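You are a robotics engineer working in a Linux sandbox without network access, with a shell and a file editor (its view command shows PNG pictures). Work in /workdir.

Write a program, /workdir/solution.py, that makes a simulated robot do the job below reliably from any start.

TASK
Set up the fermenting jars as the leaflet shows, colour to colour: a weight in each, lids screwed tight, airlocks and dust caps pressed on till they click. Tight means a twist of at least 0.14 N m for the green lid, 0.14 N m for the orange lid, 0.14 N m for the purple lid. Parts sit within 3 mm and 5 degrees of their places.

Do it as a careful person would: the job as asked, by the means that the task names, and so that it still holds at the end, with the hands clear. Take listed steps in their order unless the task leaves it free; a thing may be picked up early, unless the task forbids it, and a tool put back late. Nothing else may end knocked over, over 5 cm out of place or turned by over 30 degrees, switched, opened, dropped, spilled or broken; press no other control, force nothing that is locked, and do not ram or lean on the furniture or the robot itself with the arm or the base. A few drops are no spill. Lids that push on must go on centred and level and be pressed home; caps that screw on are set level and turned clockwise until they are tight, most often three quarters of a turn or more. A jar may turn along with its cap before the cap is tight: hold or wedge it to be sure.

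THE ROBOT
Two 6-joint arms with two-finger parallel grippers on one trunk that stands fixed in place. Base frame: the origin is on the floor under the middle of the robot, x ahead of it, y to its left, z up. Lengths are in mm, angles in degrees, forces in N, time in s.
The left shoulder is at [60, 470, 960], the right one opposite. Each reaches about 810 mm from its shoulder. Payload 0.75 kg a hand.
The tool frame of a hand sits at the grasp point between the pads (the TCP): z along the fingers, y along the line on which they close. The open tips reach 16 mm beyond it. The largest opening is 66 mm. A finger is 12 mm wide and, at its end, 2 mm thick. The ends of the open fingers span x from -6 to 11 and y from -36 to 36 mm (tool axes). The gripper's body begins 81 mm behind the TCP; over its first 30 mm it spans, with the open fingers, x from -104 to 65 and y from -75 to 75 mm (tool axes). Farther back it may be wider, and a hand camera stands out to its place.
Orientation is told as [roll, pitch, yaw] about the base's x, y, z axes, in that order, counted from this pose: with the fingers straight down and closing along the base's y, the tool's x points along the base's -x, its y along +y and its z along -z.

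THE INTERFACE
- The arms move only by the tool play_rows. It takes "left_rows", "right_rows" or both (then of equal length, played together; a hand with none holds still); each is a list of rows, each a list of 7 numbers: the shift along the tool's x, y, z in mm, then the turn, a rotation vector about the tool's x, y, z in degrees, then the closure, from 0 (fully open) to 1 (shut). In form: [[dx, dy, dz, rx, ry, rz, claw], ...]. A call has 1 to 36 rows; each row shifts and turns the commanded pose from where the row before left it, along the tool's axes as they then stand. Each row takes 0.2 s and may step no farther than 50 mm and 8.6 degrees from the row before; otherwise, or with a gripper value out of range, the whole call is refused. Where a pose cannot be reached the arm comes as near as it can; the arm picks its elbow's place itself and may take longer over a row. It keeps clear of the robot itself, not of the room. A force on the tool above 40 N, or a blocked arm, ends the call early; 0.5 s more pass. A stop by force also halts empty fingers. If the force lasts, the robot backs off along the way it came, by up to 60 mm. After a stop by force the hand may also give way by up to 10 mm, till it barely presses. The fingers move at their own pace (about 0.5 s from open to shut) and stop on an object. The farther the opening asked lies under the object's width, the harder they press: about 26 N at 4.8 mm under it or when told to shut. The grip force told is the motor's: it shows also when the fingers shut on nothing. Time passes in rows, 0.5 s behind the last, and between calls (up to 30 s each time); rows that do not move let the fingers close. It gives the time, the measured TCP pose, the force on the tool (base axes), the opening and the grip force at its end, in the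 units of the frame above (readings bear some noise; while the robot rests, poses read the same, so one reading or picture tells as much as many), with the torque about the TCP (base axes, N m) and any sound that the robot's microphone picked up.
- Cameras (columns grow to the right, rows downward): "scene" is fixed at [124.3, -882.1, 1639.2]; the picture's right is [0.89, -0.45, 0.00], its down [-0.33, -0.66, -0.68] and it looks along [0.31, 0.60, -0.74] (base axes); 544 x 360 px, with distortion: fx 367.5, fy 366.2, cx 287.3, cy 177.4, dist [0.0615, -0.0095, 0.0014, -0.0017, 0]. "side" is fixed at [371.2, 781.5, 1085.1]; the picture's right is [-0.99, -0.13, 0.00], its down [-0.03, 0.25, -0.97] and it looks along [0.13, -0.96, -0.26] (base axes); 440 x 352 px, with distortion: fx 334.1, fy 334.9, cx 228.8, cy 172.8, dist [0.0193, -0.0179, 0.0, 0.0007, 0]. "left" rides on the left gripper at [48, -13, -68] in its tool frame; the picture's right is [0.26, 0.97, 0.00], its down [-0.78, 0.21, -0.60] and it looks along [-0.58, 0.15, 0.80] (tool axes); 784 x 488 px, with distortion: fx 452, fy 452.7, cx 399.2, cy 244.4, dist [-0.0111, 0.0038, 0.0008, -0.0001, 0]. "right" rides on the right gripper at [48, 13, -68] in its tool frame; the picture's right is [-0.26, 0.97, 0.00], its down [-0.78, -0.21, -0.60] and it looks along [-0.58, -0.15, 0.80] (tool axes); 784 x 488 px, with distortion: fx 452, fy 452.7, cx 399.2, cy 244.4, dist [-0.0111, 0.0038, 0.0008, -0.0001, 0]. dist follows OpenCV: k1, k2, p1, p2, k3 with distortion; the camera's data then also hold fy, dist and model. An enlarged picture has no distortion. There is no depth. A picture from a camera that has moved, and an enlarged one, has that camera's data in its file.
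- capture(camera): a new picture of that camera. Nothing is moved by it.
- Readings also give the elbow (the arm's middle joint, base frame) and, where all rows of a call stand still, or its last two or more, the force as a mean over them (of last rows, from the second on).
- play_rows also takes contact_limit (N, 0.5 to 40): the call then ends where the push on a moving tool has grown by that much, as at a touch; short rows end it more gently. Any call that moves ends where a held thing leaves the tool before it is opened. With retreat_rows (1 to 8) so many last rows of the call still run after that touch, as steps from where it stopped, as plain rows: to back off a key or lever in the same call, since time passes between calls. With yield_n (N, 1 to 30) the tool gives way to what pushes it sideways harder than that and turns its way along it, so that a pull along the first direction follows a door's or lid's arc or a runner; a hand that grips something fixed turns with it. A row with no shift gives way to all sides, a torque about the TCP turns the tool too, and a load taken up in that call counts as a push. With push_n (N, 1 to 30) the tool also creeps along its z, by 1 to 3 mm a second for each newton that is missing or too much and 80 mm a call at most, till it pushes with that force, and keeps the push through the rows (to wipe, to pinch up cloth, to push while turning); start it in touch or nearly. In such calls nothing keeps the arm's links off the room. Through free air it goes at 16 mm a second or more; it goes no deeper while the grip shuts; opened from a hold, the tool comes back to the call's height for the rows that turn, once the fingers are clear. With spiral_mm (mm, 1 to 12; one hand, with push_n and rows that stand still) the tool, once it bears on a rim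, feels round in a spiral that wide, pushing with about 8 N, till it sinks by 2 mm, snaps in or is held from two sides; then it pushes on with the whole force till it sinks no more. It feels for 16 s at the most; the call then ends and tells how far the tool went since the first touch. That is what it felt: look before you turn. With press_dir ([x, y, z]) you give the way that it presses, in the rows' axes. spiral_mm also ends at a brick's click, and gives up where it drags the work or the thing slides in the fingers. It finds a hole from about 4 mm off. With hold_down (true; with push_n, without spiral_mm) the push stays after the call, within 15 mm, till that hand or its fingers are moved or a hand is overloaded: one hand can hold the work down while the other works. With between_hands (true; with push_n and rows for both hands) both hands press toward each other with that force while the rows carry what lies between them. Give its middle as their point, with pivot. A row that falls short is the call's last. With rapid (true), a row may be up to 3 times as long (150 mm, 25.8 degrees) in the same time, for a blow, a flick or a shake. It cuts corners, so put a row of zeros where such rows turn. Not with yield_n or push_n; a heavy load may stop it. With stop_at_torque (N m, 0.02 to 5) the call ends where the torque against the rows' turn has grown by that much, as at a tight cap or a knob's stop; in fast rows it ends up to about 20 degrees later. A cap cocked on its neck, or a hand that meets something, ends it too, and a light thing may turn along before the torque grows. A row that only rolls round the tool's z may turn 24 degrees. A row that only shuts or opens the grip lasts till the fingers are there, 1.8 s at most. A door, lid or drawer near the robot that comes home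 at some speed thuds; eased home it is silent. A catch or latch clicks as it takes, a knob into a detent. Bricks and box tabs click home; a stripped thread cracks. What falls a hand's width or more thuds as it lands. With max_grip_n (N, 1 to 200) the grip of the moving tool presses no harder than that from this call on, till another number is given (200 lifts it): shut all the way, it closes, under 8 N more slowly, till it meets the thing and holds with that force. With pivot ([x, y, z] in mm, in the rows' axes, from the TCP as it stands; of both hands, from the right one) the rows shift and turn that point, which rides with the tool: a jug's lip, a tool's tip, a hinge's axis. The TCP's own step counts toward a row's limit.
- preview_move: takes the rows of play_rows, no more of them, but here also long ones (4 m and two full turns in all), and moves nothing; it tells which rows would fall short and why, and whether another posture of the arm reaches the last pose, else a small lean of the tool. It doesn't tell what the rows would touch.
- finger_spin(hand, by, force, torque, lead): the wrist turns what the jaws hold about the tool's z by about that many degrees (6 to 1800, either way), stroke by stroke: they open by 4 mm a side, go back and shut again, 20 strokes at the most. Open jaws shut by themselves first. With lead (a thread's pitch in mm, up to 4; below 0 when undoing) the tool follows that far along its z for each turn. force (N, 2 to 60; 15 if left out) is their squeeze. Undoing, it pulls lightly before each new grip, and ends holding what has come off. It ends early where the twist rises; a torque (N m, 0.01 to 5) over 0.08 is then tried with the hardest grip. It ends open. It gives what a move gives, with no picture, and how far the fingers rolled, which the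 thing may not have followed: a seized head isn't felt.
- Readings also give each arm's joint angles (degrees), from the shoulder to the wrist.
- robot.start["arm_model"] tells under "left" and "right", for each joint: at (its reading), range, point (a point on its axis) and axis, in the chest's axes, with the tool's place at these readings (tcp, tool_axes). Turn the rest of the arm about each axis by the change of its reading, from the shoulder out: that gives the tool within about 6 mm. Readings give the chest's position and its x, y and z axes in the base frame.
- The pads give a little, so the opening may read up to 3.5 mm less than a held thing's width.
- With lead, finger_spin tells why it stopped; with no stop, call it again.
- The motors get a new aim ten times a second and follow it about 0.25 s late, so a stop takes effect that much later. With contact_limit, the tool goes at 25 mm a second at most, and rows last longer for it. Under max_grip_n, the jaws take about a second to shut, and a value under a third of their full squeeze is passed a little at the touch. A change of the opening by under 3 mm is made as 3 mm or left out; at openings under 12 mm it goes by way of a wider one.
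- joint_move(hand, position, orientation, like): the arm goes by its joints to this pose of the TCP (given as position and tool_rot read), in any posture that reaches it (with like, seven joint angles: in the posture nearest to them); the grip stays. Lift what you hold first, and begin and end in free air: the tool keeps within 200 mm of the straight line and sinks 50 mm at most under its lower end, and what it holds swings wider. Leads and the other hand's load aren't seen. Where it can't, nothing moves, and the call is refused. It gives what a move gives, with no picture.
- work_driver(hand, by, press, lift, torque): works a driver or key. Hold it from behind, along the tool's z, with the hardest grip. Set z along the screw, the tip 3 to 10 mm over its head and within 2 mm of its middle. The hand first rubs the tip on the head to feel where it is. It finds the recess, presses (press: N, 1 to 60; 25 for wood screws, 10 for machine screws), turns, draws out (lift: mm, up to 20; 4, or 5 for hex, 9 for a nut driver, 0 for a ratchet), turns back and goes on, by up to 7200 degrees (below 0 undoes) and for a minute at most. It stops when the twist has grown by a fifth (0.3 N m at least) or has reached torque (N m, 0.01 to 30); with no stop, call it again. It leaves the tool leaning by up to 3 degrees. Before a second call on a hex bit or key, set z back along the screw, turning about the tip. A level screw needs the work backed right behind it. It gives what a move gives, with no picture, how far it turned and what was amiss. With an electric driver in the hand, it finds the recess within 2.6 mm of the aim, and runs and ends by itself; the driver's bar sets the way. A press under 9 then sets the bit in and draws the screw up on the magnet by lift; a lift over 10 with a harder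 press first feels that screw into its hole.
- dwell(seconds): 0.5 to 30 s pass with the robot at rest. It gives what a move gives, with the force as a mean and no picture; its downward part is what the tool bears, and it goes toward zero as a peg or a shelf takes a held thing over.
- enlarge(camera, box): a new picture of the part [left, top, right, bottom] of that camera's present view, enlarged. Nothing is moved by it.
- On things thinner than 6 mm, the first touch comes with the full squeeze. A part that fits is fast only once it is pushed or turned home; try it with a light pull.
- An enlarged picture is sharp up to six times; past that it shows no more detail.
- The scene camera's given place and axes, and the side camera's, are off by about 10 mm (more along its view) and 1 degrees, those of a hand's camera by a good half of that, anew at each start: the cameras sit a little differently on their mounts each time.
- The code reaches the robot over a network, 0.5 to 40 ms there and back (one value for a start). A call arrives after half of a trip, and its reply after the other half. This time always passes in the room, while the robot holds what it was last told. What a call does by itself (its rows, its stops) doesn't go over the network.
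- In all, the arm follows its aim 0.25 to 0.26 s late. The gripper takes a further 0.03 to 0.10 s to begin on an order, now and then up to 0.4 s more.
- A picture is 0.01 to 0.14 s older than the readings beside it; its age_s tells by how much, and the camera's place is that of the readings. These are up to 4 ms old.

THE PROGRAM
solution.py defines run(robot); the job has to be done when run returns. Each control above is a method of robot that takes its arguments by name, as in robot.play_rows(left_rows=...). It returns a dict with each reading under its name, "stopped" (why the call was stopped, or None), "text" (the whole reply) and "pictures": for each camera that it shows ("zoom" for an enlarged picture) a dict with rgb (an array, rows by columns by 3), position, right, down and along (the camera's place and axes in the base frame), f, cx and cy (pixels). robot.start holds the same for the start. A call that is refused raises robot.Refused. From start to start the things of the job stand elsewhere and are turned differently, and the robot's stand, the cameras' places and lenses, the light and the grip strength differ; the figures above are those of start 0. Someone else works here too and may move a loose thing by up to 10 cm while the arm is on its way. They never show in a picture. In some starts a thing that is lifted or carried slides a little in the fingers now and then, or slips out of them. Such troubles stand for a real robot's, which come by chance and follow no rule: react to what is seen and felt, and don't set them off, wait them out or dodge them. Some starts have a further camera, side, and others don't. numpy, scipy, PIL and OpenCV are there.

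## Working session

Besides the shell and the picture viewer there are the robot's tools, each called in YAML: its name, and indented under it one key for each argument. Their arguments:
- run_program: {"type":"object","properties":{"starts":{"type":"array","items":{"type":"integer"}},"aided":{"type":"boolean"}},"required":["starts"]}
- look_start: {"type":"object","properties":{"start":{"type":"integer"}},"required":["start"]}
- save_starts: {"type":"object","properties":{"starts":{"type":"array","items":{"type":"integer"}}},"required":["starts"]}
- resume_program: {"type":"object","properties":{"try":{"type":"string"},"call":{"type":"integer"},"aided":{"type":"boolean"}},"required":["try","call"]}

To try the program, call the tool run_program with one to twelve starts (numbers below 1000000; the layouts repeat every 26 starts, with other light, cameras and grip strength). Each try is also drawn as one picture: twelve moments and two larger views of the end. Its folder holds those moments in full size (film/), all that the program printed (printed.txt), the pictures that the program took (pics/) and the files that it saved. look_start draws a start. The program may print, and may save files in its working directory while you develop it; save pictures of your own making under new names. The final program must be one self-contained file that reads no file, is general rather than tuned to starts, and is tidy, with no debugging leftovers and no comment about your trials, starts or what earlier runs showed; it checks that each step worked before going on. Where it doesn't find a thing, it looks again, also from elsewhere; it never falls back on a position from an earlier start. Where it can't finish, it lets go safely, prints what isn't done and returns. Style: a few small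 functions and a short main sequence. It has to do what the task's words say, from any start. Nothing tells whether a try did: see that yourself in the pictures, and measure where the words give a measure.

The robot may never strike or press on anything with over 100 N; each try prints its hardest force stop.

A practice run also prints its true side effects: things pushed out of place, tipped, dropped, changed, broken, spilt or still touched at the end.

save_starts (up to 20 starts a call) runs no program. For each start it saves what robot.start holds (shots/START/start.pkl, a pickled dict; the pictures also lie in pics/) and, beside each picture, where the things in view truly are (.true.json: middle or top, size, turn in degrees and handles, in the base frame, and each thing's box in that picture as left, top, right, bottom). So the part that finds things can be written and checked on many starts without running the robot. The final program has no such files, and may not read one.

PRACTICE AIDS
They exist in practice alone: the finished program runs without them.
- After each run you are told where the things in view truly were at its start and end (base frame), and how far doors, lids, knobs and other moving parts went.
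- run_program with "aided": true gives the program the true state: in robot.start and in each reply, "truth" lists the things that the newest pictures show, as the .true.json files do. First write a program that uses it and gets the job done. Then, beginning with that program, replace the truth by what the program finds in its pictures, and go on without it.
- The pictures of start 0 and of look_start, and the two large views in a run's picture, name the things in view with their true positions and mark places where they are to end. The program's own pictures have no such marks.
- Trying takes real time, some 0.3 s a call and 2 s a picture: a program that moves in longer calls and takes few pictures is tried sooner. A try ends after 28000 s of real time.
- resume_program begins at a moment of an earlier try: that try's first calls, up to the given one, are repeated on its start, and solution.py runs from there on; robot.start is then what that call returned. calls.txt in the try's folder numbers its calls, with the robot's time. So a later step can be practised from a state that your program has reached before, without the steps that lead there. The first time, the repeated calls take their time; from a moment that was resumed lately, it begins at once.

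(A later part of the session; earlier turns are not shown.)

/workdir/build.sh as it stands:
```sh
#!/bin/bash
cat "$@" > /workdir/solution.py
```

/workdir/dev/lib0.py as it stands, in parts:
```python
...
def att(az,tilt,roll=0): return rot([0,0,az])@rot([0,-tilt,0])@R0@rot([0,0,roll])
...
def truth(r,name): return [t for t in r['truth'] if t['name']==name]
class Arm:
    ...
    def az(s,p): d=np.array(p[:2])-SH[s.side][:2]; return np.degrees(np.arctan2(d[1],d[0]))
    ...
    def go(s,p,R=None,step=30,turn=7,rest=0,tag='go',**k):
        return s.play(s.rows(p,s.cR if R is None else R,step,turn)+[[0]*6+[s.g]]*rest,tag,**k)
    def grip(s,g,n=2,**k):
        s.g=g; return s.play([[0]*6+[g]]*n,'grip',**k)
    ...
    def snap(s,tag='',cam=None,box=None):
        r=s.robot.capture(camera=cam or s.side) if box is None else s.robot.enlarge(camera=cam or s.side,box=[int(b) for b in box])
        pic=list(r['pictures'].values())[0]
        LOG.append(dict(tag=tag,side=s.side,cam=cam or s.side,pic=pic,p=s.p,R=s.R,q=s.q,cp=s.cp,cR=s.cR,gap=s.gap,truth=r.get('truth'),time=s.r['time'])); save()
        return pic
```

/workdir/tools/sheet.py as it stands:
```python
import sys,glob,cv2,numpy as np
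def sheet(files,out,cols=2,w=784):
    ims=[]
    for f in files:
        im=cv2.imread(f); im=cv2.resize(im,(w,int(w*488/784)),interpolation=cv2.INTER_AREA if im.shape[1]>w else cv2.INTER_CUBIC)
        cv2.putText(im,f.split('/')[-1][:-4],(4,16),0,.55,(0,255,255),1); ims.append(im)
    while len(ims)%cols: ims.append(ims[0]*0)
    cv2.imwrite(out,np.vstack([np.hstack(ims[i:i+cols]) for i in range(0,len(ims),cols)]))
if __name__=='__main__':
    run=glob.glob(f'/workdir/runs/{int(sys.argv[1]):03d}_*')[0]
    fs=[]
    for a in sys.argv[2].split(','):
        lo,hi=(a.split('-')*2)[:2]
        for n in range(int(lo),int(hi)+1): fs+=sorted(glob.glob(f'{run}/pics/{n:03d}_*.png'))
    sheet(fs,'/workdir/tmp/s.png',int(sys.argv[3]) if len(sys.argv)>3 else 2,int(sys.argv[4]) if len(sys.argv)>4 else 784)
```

View /workdir/tmp/s.png

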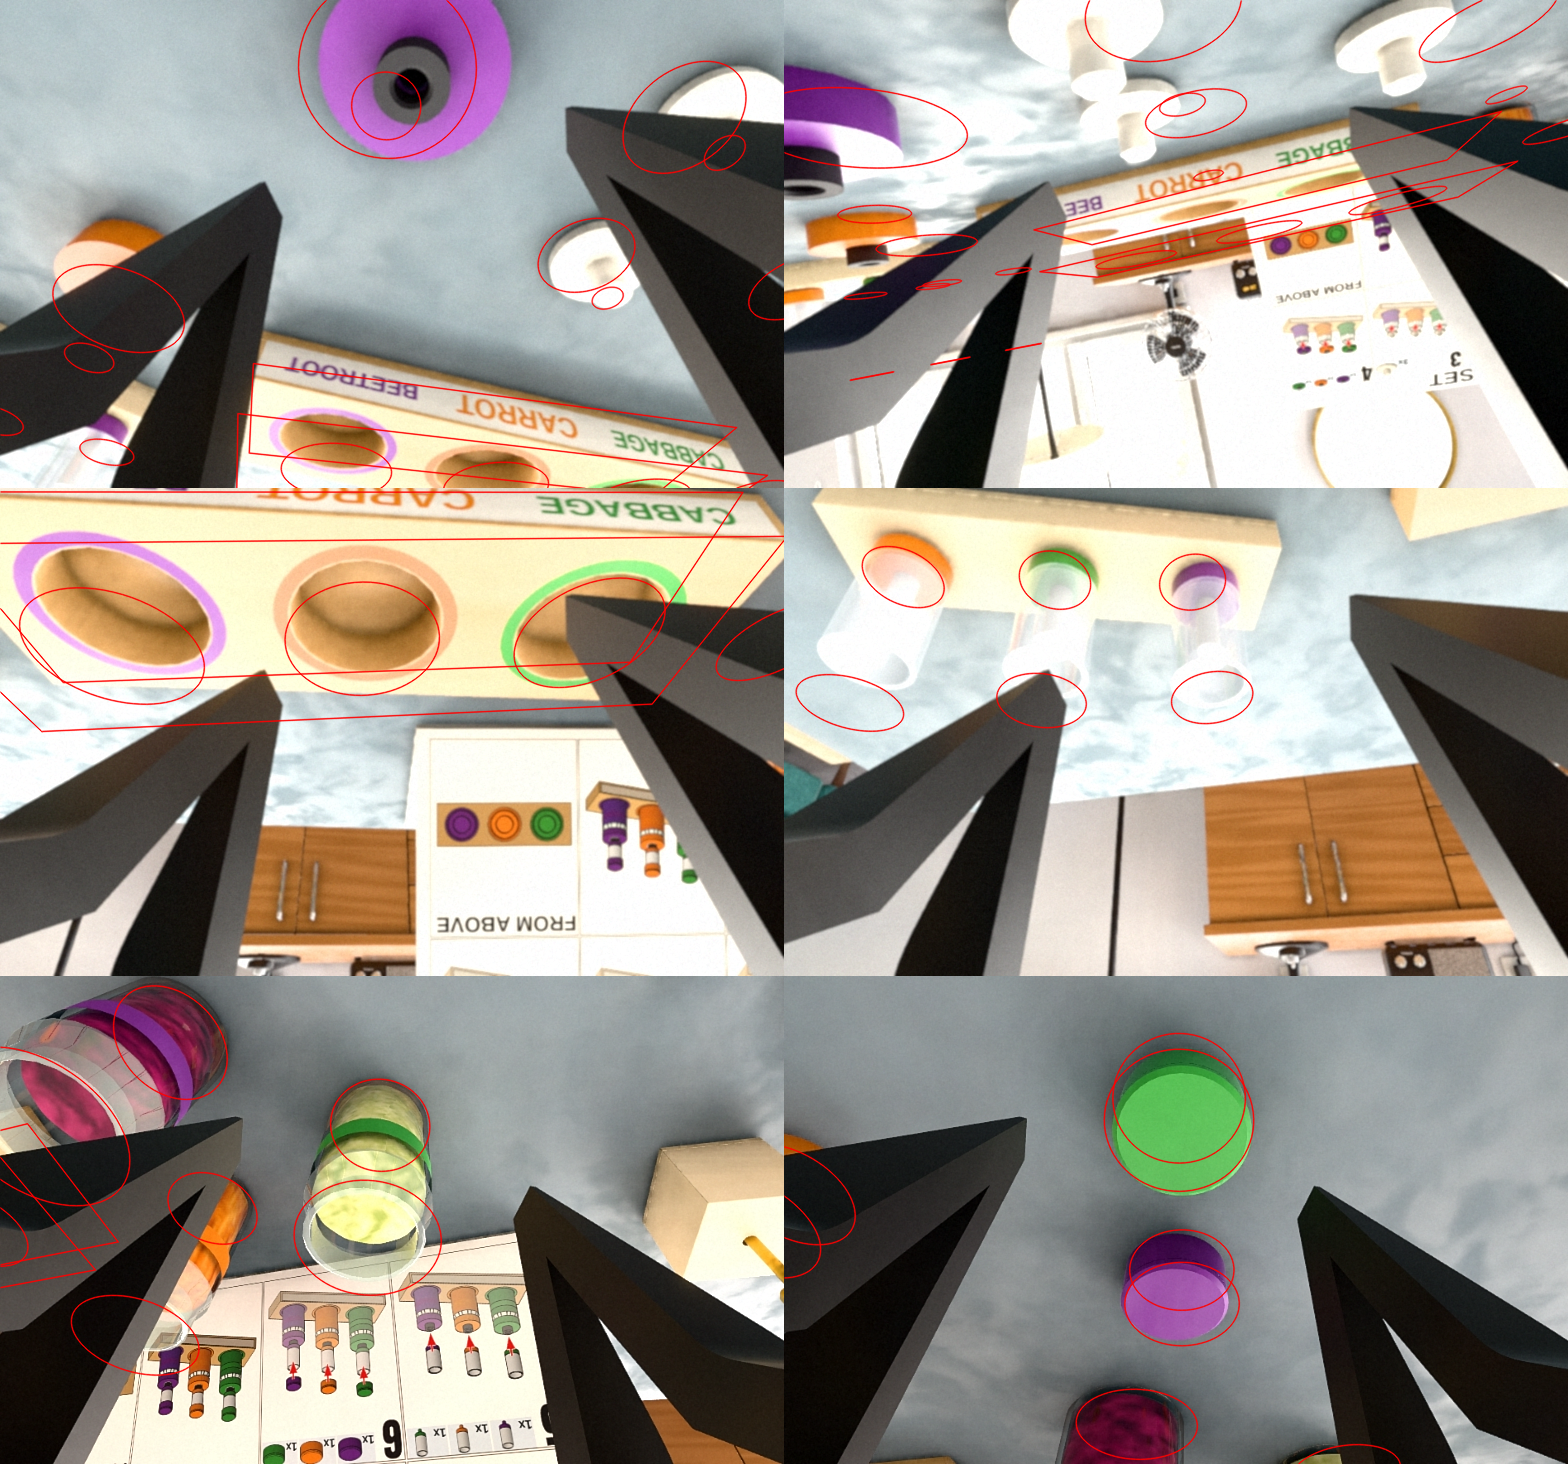

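```bash
cd /workdir; cat > dev/e2.py <<'E'
def run(robot):
    L,R=Arm(robot,'left'),Arm(robot,'right')
    def T(n,i=0,r=None): return np.array(truth(r or robot.start,n)[i]['centre'])
    def show(n,r): t=truth(r,n)[0]; print('   ',n,t['centre'],t['yaw'],t['tilt'])
    L.go([300,350,1000],att(-20,0))
    R.g=1
    w=T('jar holder')+[5,-95,0]
    R.go(w+[-10,0,120],att(R.az(w),25),rest=2); R.snap('over well')
    R.go(w+[0,0,25],step=15,rest=2); R.snap('in well')
    R.go(w+[0,0,12],step=5,rest=2)
    for k in range(5):
        r=R.go(R.cp+[-10,0,0],step=4,rest=1); show('jar holder',r)
    R.snap('');
    R.go(R.cp+[10,0,0],step=4); R.go(R.cp+[0,0,100]); R.g=0
    R.go([350,-300,1000],att(20,0))
    # dimension pictures
    for box in ([290,150,380,240],[225,235,275,275],[200,185,260,240],[190,105,270,170],[150,150,190,200]):
        R.snap('dim',cam='scene',box=box)
    s=robot.capture(camera='side')
E
./build.sh dev/lib0.py dev/e2.py
```

```text
(no output)
```

run_program:
  starts: [4]
  aided: true

```text
start 4: the program ran to its end; ended at 21 s after 21 calls; force stops 0; side effects: none; picture: runs/005_start4/film.png
truly, at the start (base frame, mm): jar holder middle [626.0, -133.0, 755.0], turned -87.0 degrees; cabbage jar middle [611.0, 226.0, 795.0], turned -71.0 degrees; pickle weight middle [463.0, -42.0, 753.0], turned -80.0 degrees; carrot jar middle [651.0, 100.0, 795.0], turned -90.0 degrees; pickle weight middle [473.0, -149.0, 753.0], turned -76.0 degrees; beetroot jar middle [544.0, 123.0, 795.0], turned -113.0 degrees; pickle weight middle [407.0, -147.0, 753.0], turned -79.0 degrees; green lid middle [366.0, -389.0, 754.0], turned -68.0 degrees; green airlock middle [672.0, -428.0, 782.0], turned -109.0 degrees; green dust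 cap middle [386.0, 174.0, 749.0], turned -97.0 degrees; orange lid middle [564.0, -351.0, 754.0], turned -78.0 degrees; orange airlock middle [650.0, -490.0, 782.0], turned -109.0 degrees; orange dust cap middle [394.0, 41.0, 749.0], turned -113.0 degrees; purple lid middle [421.0, -254.0, 754.0], turned -74.0 degrees; purple airlock middle [693.0, -367.0, 782.0], turned -109.0 degrees; purple dust cap middle [450.0, 163.0, 749.0], turned -95.0 degrees
truly, at the end (base frame, mm): jar holder middle [601.0, -140.0, 755.0], turned -96.0 degrees; cabbage jar middle [611.0, 226.0, 795.0], turned -71.0 degrees; pickle weight middle [463.0, -42.0, 753.0], turned -80.0 degrees; carrot jar middle [651.0, 100.0, 795.0], turned -90.0 degrees; pickle weight middle [473.0, -149.0, 753.0], turned -76.0 degrees; beetroot jar middle [544.0, 123.0, 795.0], turned -113.0 degrees; pickle weight middle [407.0, -147.0, 753.0], turned -79.0 degrees; green lid middle [366.0, -389.0, 754.0], turned -68.0 degrees; green airlock middle [672.0, -428.0, 782.0], turned -109.0 degrees; green dust cap middle [386.0, 174.0, 749.0], turned -97.0 degrees; orange lid middle [564.0, -351.0, 754.0], turned -78.0 degrees; orange airlock middle [650.0, -490.0, 782.0], turned -109.0 degrees; orange dust cap middle [394.0, 41.0, 749.0], turned -113.0 degrees; purple lid middle [421.0, -254.0, 754.0], turned -74.0 degrees; purple airlock middle [693.0, -367.0, 782.0], turned -109.0 degrees; purple dust cap middle [450.0, 163.0, 749.0], turned -95.0 degrees
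   2.2 l go p[301.4 347.9 999.6] e[ 1.4 -2.1 -0.4] er[-0.3 -0.1  0.2] F[ 5.3 -3.   1.6] M[9. 5. 8.] gap66.0 gf0.1 q[ 26.7 -15.5 118.1   0.2  77.2   6.8]  
   5.3 r go p[ 617.4 -227.5  873.3] e[-3.6  0.5 -1.7] er[ 0.4  0.8 -0.4] F[-9.9 -3.7  0. ] M[-8. 10. -6.] gap0.0 gf21.5 q[23.5 40.6 67.6  0.2 47.5  0.9]  
   7.7 r go p[ 627.2 -224.5  778.9] e[-3.8  3.5 -1.1] er[ 0.3  0.9 -0.1] F[-10.2  -4.2   3.4] M[-3. 12. -4.] gap0.0 gf21.5 q[23.3 51.1 66.9  0.6 37.7  0.2]  
   9.2 r go p[ 627.6 -224.3  767. ] e[-3.4  3.7  0. ] er[ 0.4  0.7 -0.1] F[-8.4 -2.8  1.8] M[-6. 12. -4.] gap0.0 gf21.8 q[23.3 52.5 66.8  0.6 36.2  0.1]  
  10.5 r go p[ 624.2 -226.2  765.9] e[ 3.2  1.8 -1.1] er[ 0.5 -0.1 -0.2] F[10.4  3.9  0.2] M[-4.  7.  7.] gap0.0 gf21.6 q[23.3 51.5 69.3  0.4 34.   0.2]  
    jar holder [626.0, -133.0, 755.0] -87.0 0
  11.8 r go p[ 616.  -228.3  766.7] e[ 5.  -0.3 -0.3] er[ 0.7 -0.2 -0.4] F[12.   3.5 -0.1] M[-6. 21.  5.] gap0.0 gf21.3 q[23.5 49.8 72.7  0.1 32.1  0.9]  
    jar holder [620.0, -135.0, 755.0] -89.0 0
  13.2 r go p[ 606.8 -229.3  766.7] e[ 5.8 -1.3 -0.3] er[ 0.6 -0.2 -0.6] F[10.7  3.3  0.8] M[-5. 18.  2.] gap0.0 gf20.6 q[23.8 48.2 75.9 -0.4 30.5  1.8]  
    jar holder [614.0, -137.0, 755.0] -91.0 0
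  14.5 r go p[ 597.7 -230.3  767.3] e[ 6.7 -2.3  0.3] er[ 0.6 -0.3 -0.7] F[11.   3.5 -0.9] M[-7. 21.  3.] gap0.0 gf22.2 q[24.2 46.7 79.  -0.8 28.9  2.6]  
    jar holder [608.0, -139.0, 755.0] -93.0 0
  15.8 r go p[ 587.6 -230.5  767.1] e[ 6.6 -2.5  0.1] er[ 0.6 -0.3 -0.8] F[10.8  2.8 -0.7] M[-9. 20.  3.] gap0.0 gf21.5 q[24.6 45.2 82.  -1.4 27.4  3.5]  
    jar holder [601.0, -140.0, 755.0] -95.0 0
  16.9 r go p[ 589.  -228.3  767.2] e[-2.  -0.3  0.2] er[ 0.4  0.5 -0.5] F[-8.9 -5.   2.3] M[  1. -13.  -8.] gap0.0 gf20.8 q[24.7 45.8 80.6 -1.  28.9  3.1]  
  18.2 r go p[ 586.4 -229.8  850.9] e[ -4.6  -1.8 -16.1] er[-0.3  1.8 -0.4] F[-0.7 -0.5 -4. ] M[ 4. -7. -1.] gap0.0 gf21.2 q[24.7 37.2 78.2 -0.6 41.4  2.5]  
  20.8 r go p[ 353.7 -300.1  998.7] e[ 3.7 -0.1 -1.3] er[ 0.3  0.  -0.1] F[6.3 2.5 1.1] M[-2. -9. 10.] gap65.7 gf0.0 q[ 29.9  -2.6 105.    0.3  77.6   9.8]
```

```bash
cd /workdir; ls runs/005_start4/pics | grep png | tr '\n' ' '; python3 - <<'E'
import sys,glob; sys.path.insert(0,'tools')
from sheet import sheet
fs=sorted(glob.glob('runs/005_start4/pics/*zoom.png'))+sorted(glob.glob('runs/005_start4/pics/*right.png'))[2:3]
sheet(fs,'tmp/s.png',2,784)
E
```

```text
000_left.png 000_right.png 000_scene.png 000_side.png 004_right.png 006_right.png 015_right.png 019_zoom.png 020_zoom.png 021_zoom.png 023_zoom.png 024_zoom.png 025_side.png 
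```

View /workdir/tmp/s.png

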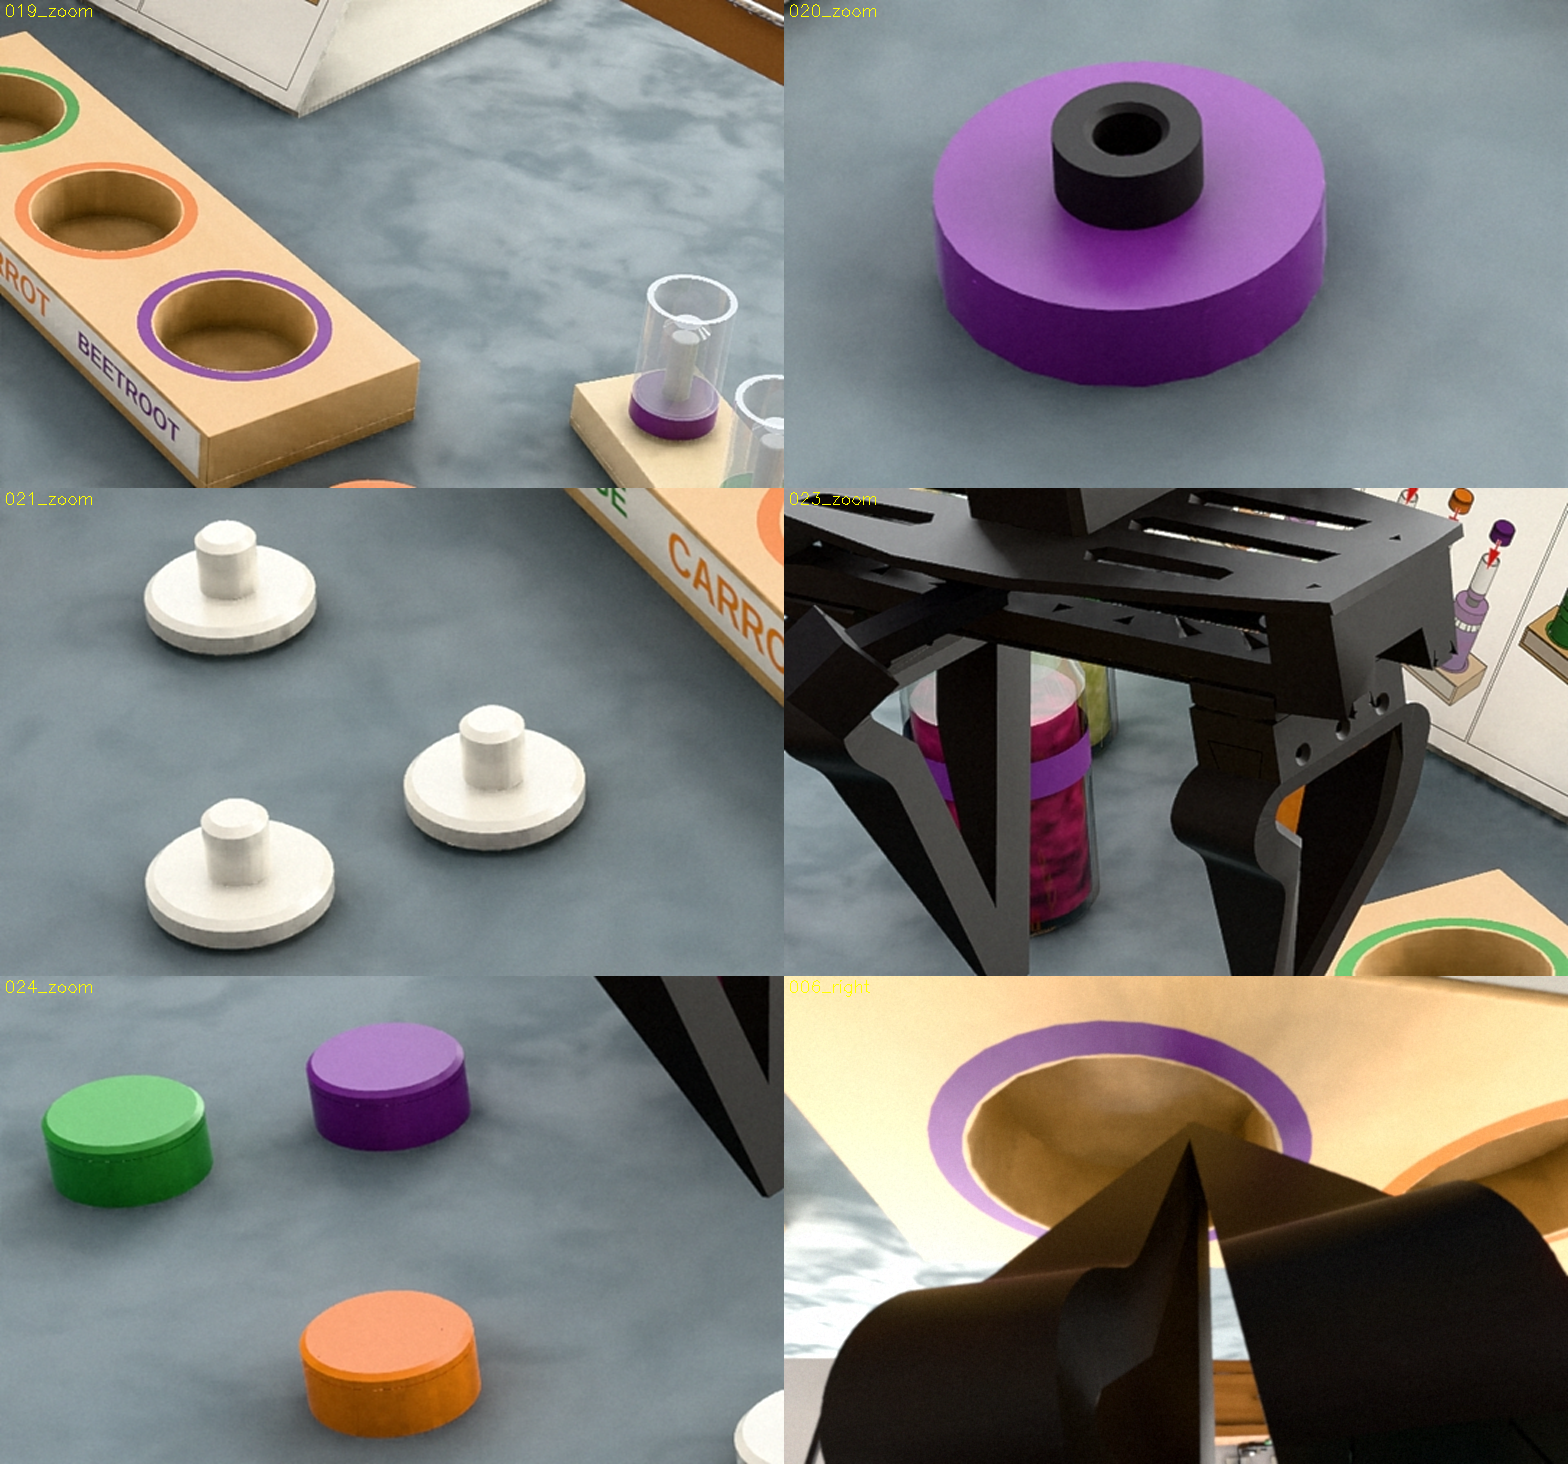

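```bash
cd /workdir; python3 - <<'E'
import pickle,cv2,numpy as np
for side in('right','left'):
    ims=[]
    for i in range(1,26):
        im=pickle.load(open(f'shots/{i}/start.pkl','rb'))['pictures'][side]['rgb']
        im=cv2.resize(im,(352,219),interpolation=cv2.INTER_AREA); cv2.putText(im,str(i),(3,18),0,.6,(255,0,0),2); ims.append(im)
    cv2.imwrite(f'tmp/{side}.png',np.vstack([np.hstack(ims[i:i+5]) for i in range(0,25,5)])[:,:,::-1])
E
```

```text
(no output)
```

View /workdir/tmp/right.png

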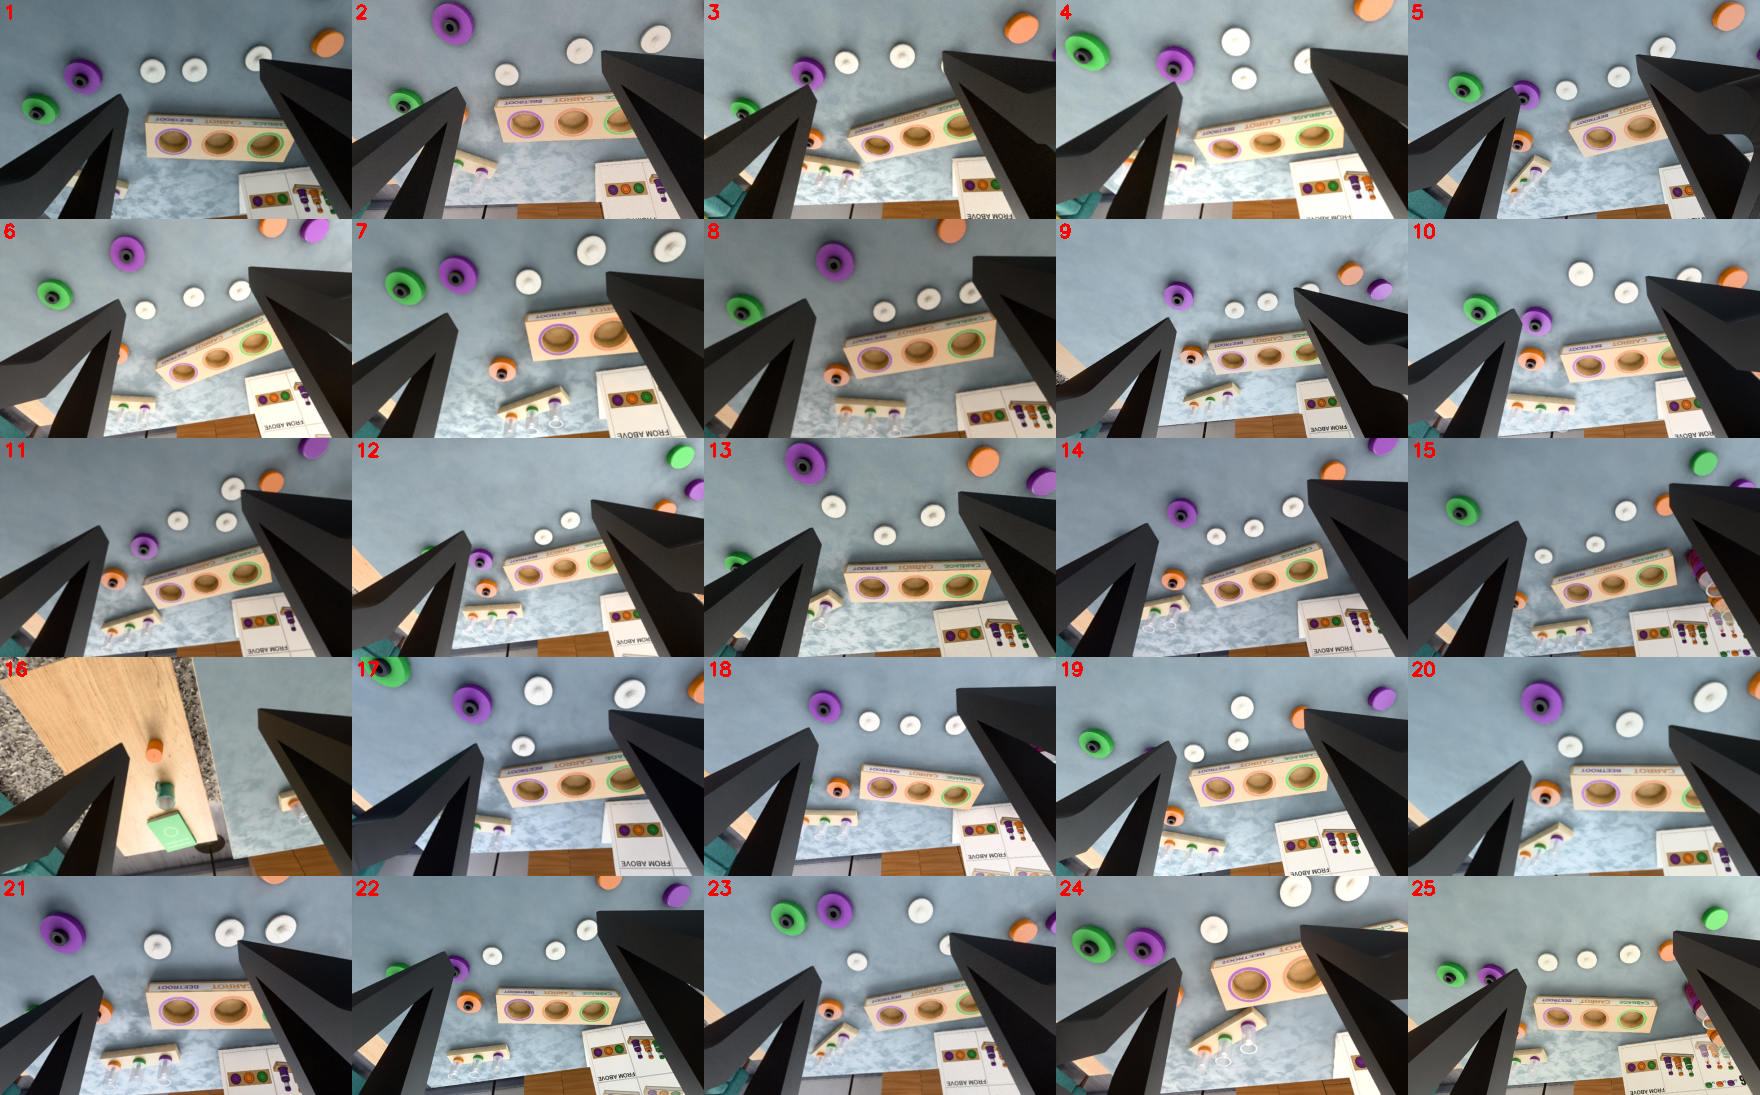

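View /workdir/tmp/left.png

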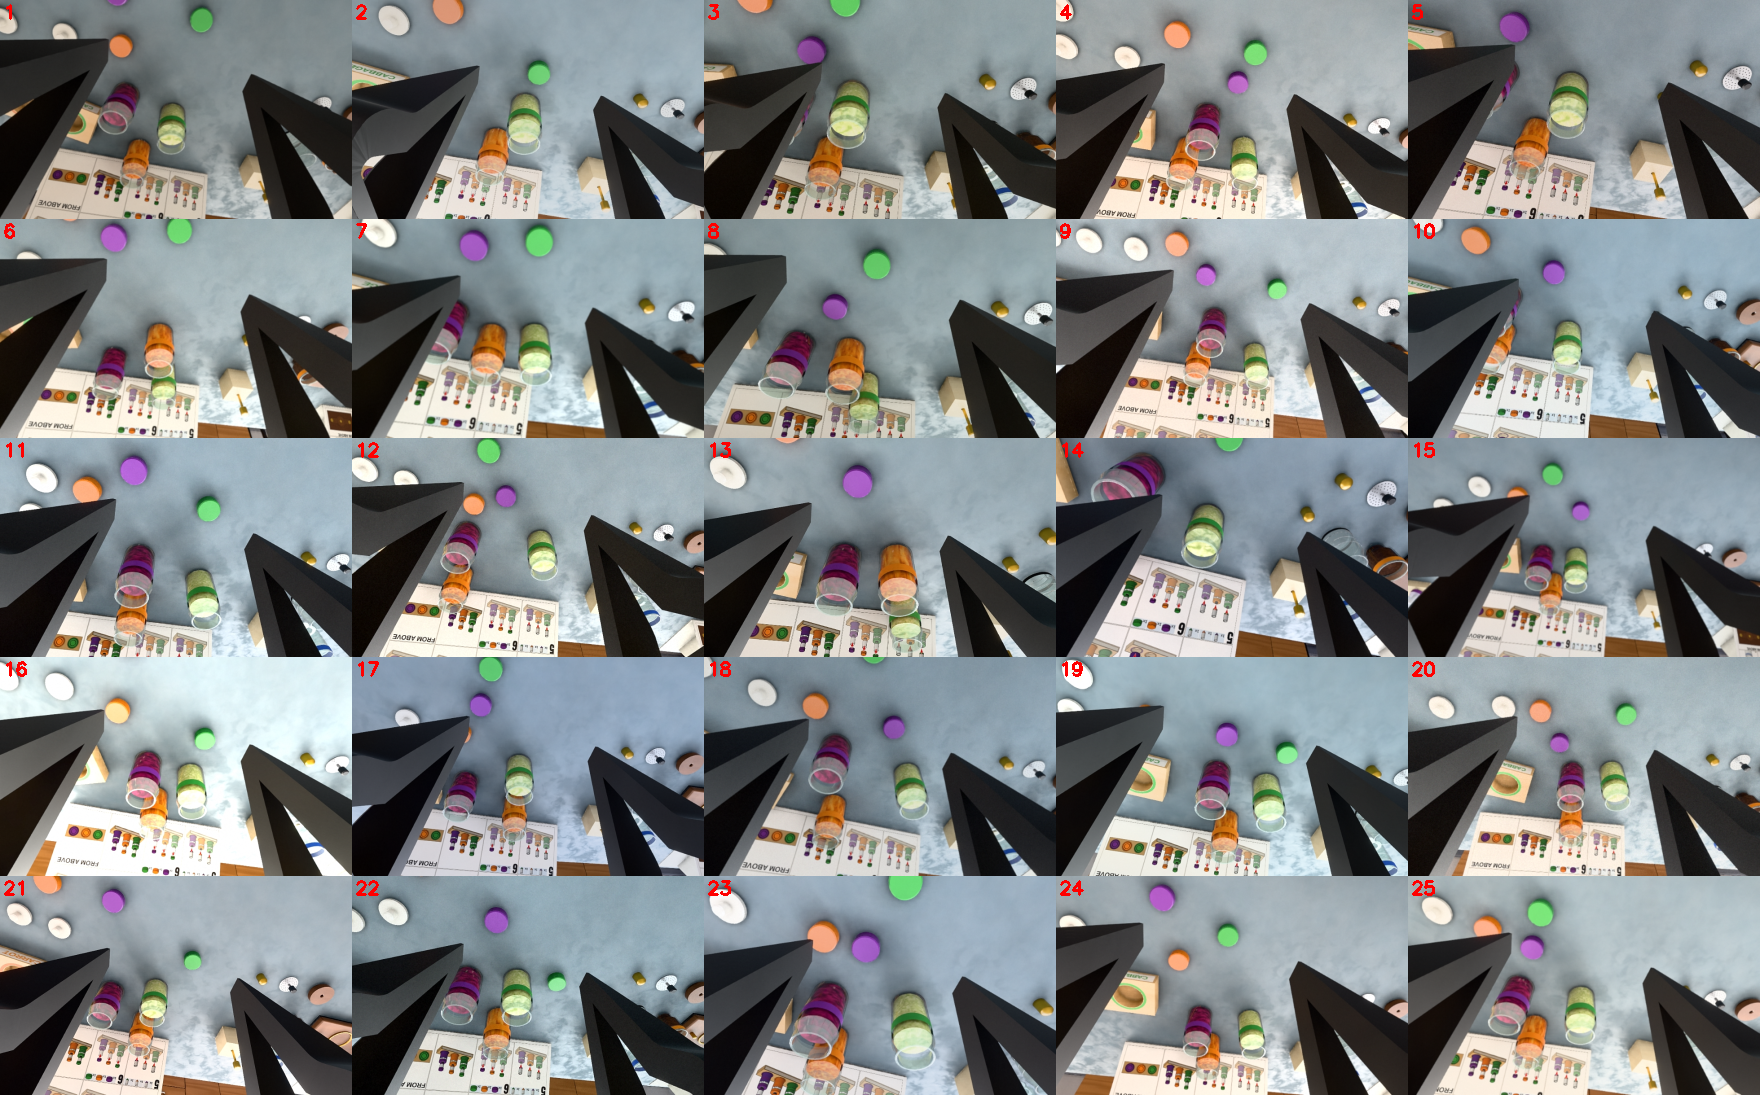

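```bash
cd /workdir; cat > dev/e3.py <<'E'
def run(robot):
    L,R=Arm(robot,'left'),Arm(robot,'right')
    L.go([250,400,1020],att(-20,0))
    R.go([250,-560,900],att(-10,-25),rest=1)
    for g in (0,.25,.5,.75,1,0):
        R.grip(g); R.snap('finger')
    R.snap('tip',box=[150,60,350,260]); R.snap('tip',box=[480,40,680,240])
    for p,daz,t in [([350,-400,900],0,0),([350,-250,900],0,0),([400,-200,870],-40,0),([400,-200,870],40,0),([400,-100,900],0,0),([380,-60,880],0,15),([450,-150,880],-20,0),([480,-150,900],20,0),
        ([520,-200,880],0,0),([520,-200,880],-60,0),([520,-200,880],60,0),([560,-150,900],0,20),([500,-200,900],0,30),([450,-250,900],0,45),([400,-300,880],0,30),([520,-380,880],0,0),([600,-400,900],0,10),([450,-300,1000],0,-20),([550,-250,1000],0,0),([330,-300,830],0,15)]:
        R.go(p,att(R.az(p)+daz,t),rest=1); R.snap('cal')
    R.go([250,-450,1020],att(20,0))
    L.go([300,330,900],att(-10,-25),rest=1)
    for g in (0,.25,.5,.75,1,0):
        L.grip(g); L.snap('finger')
    for p,daz,t in [([320,200,900],0,0),([350,100,900],0,0),([350,100,880],40,0),([350,100,880],-30,0),([400,50,900],20,0),([440,200,920],0,0),([500,200,940],0,0),([500,200,940],40,0),([450,130,920],0,20),([330,150,880],0,30),([470,20,920],10,20),([400,180,1000],0,-15),([580,230,940],0,10),([320,130,830],0,10)]:
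        L.go(p,att(L.az(p)+daz,t),rest=1); L.snap('cal')
E
./build.sh dev/lib0.py dev/e3.py
```

```text
(no output)
```

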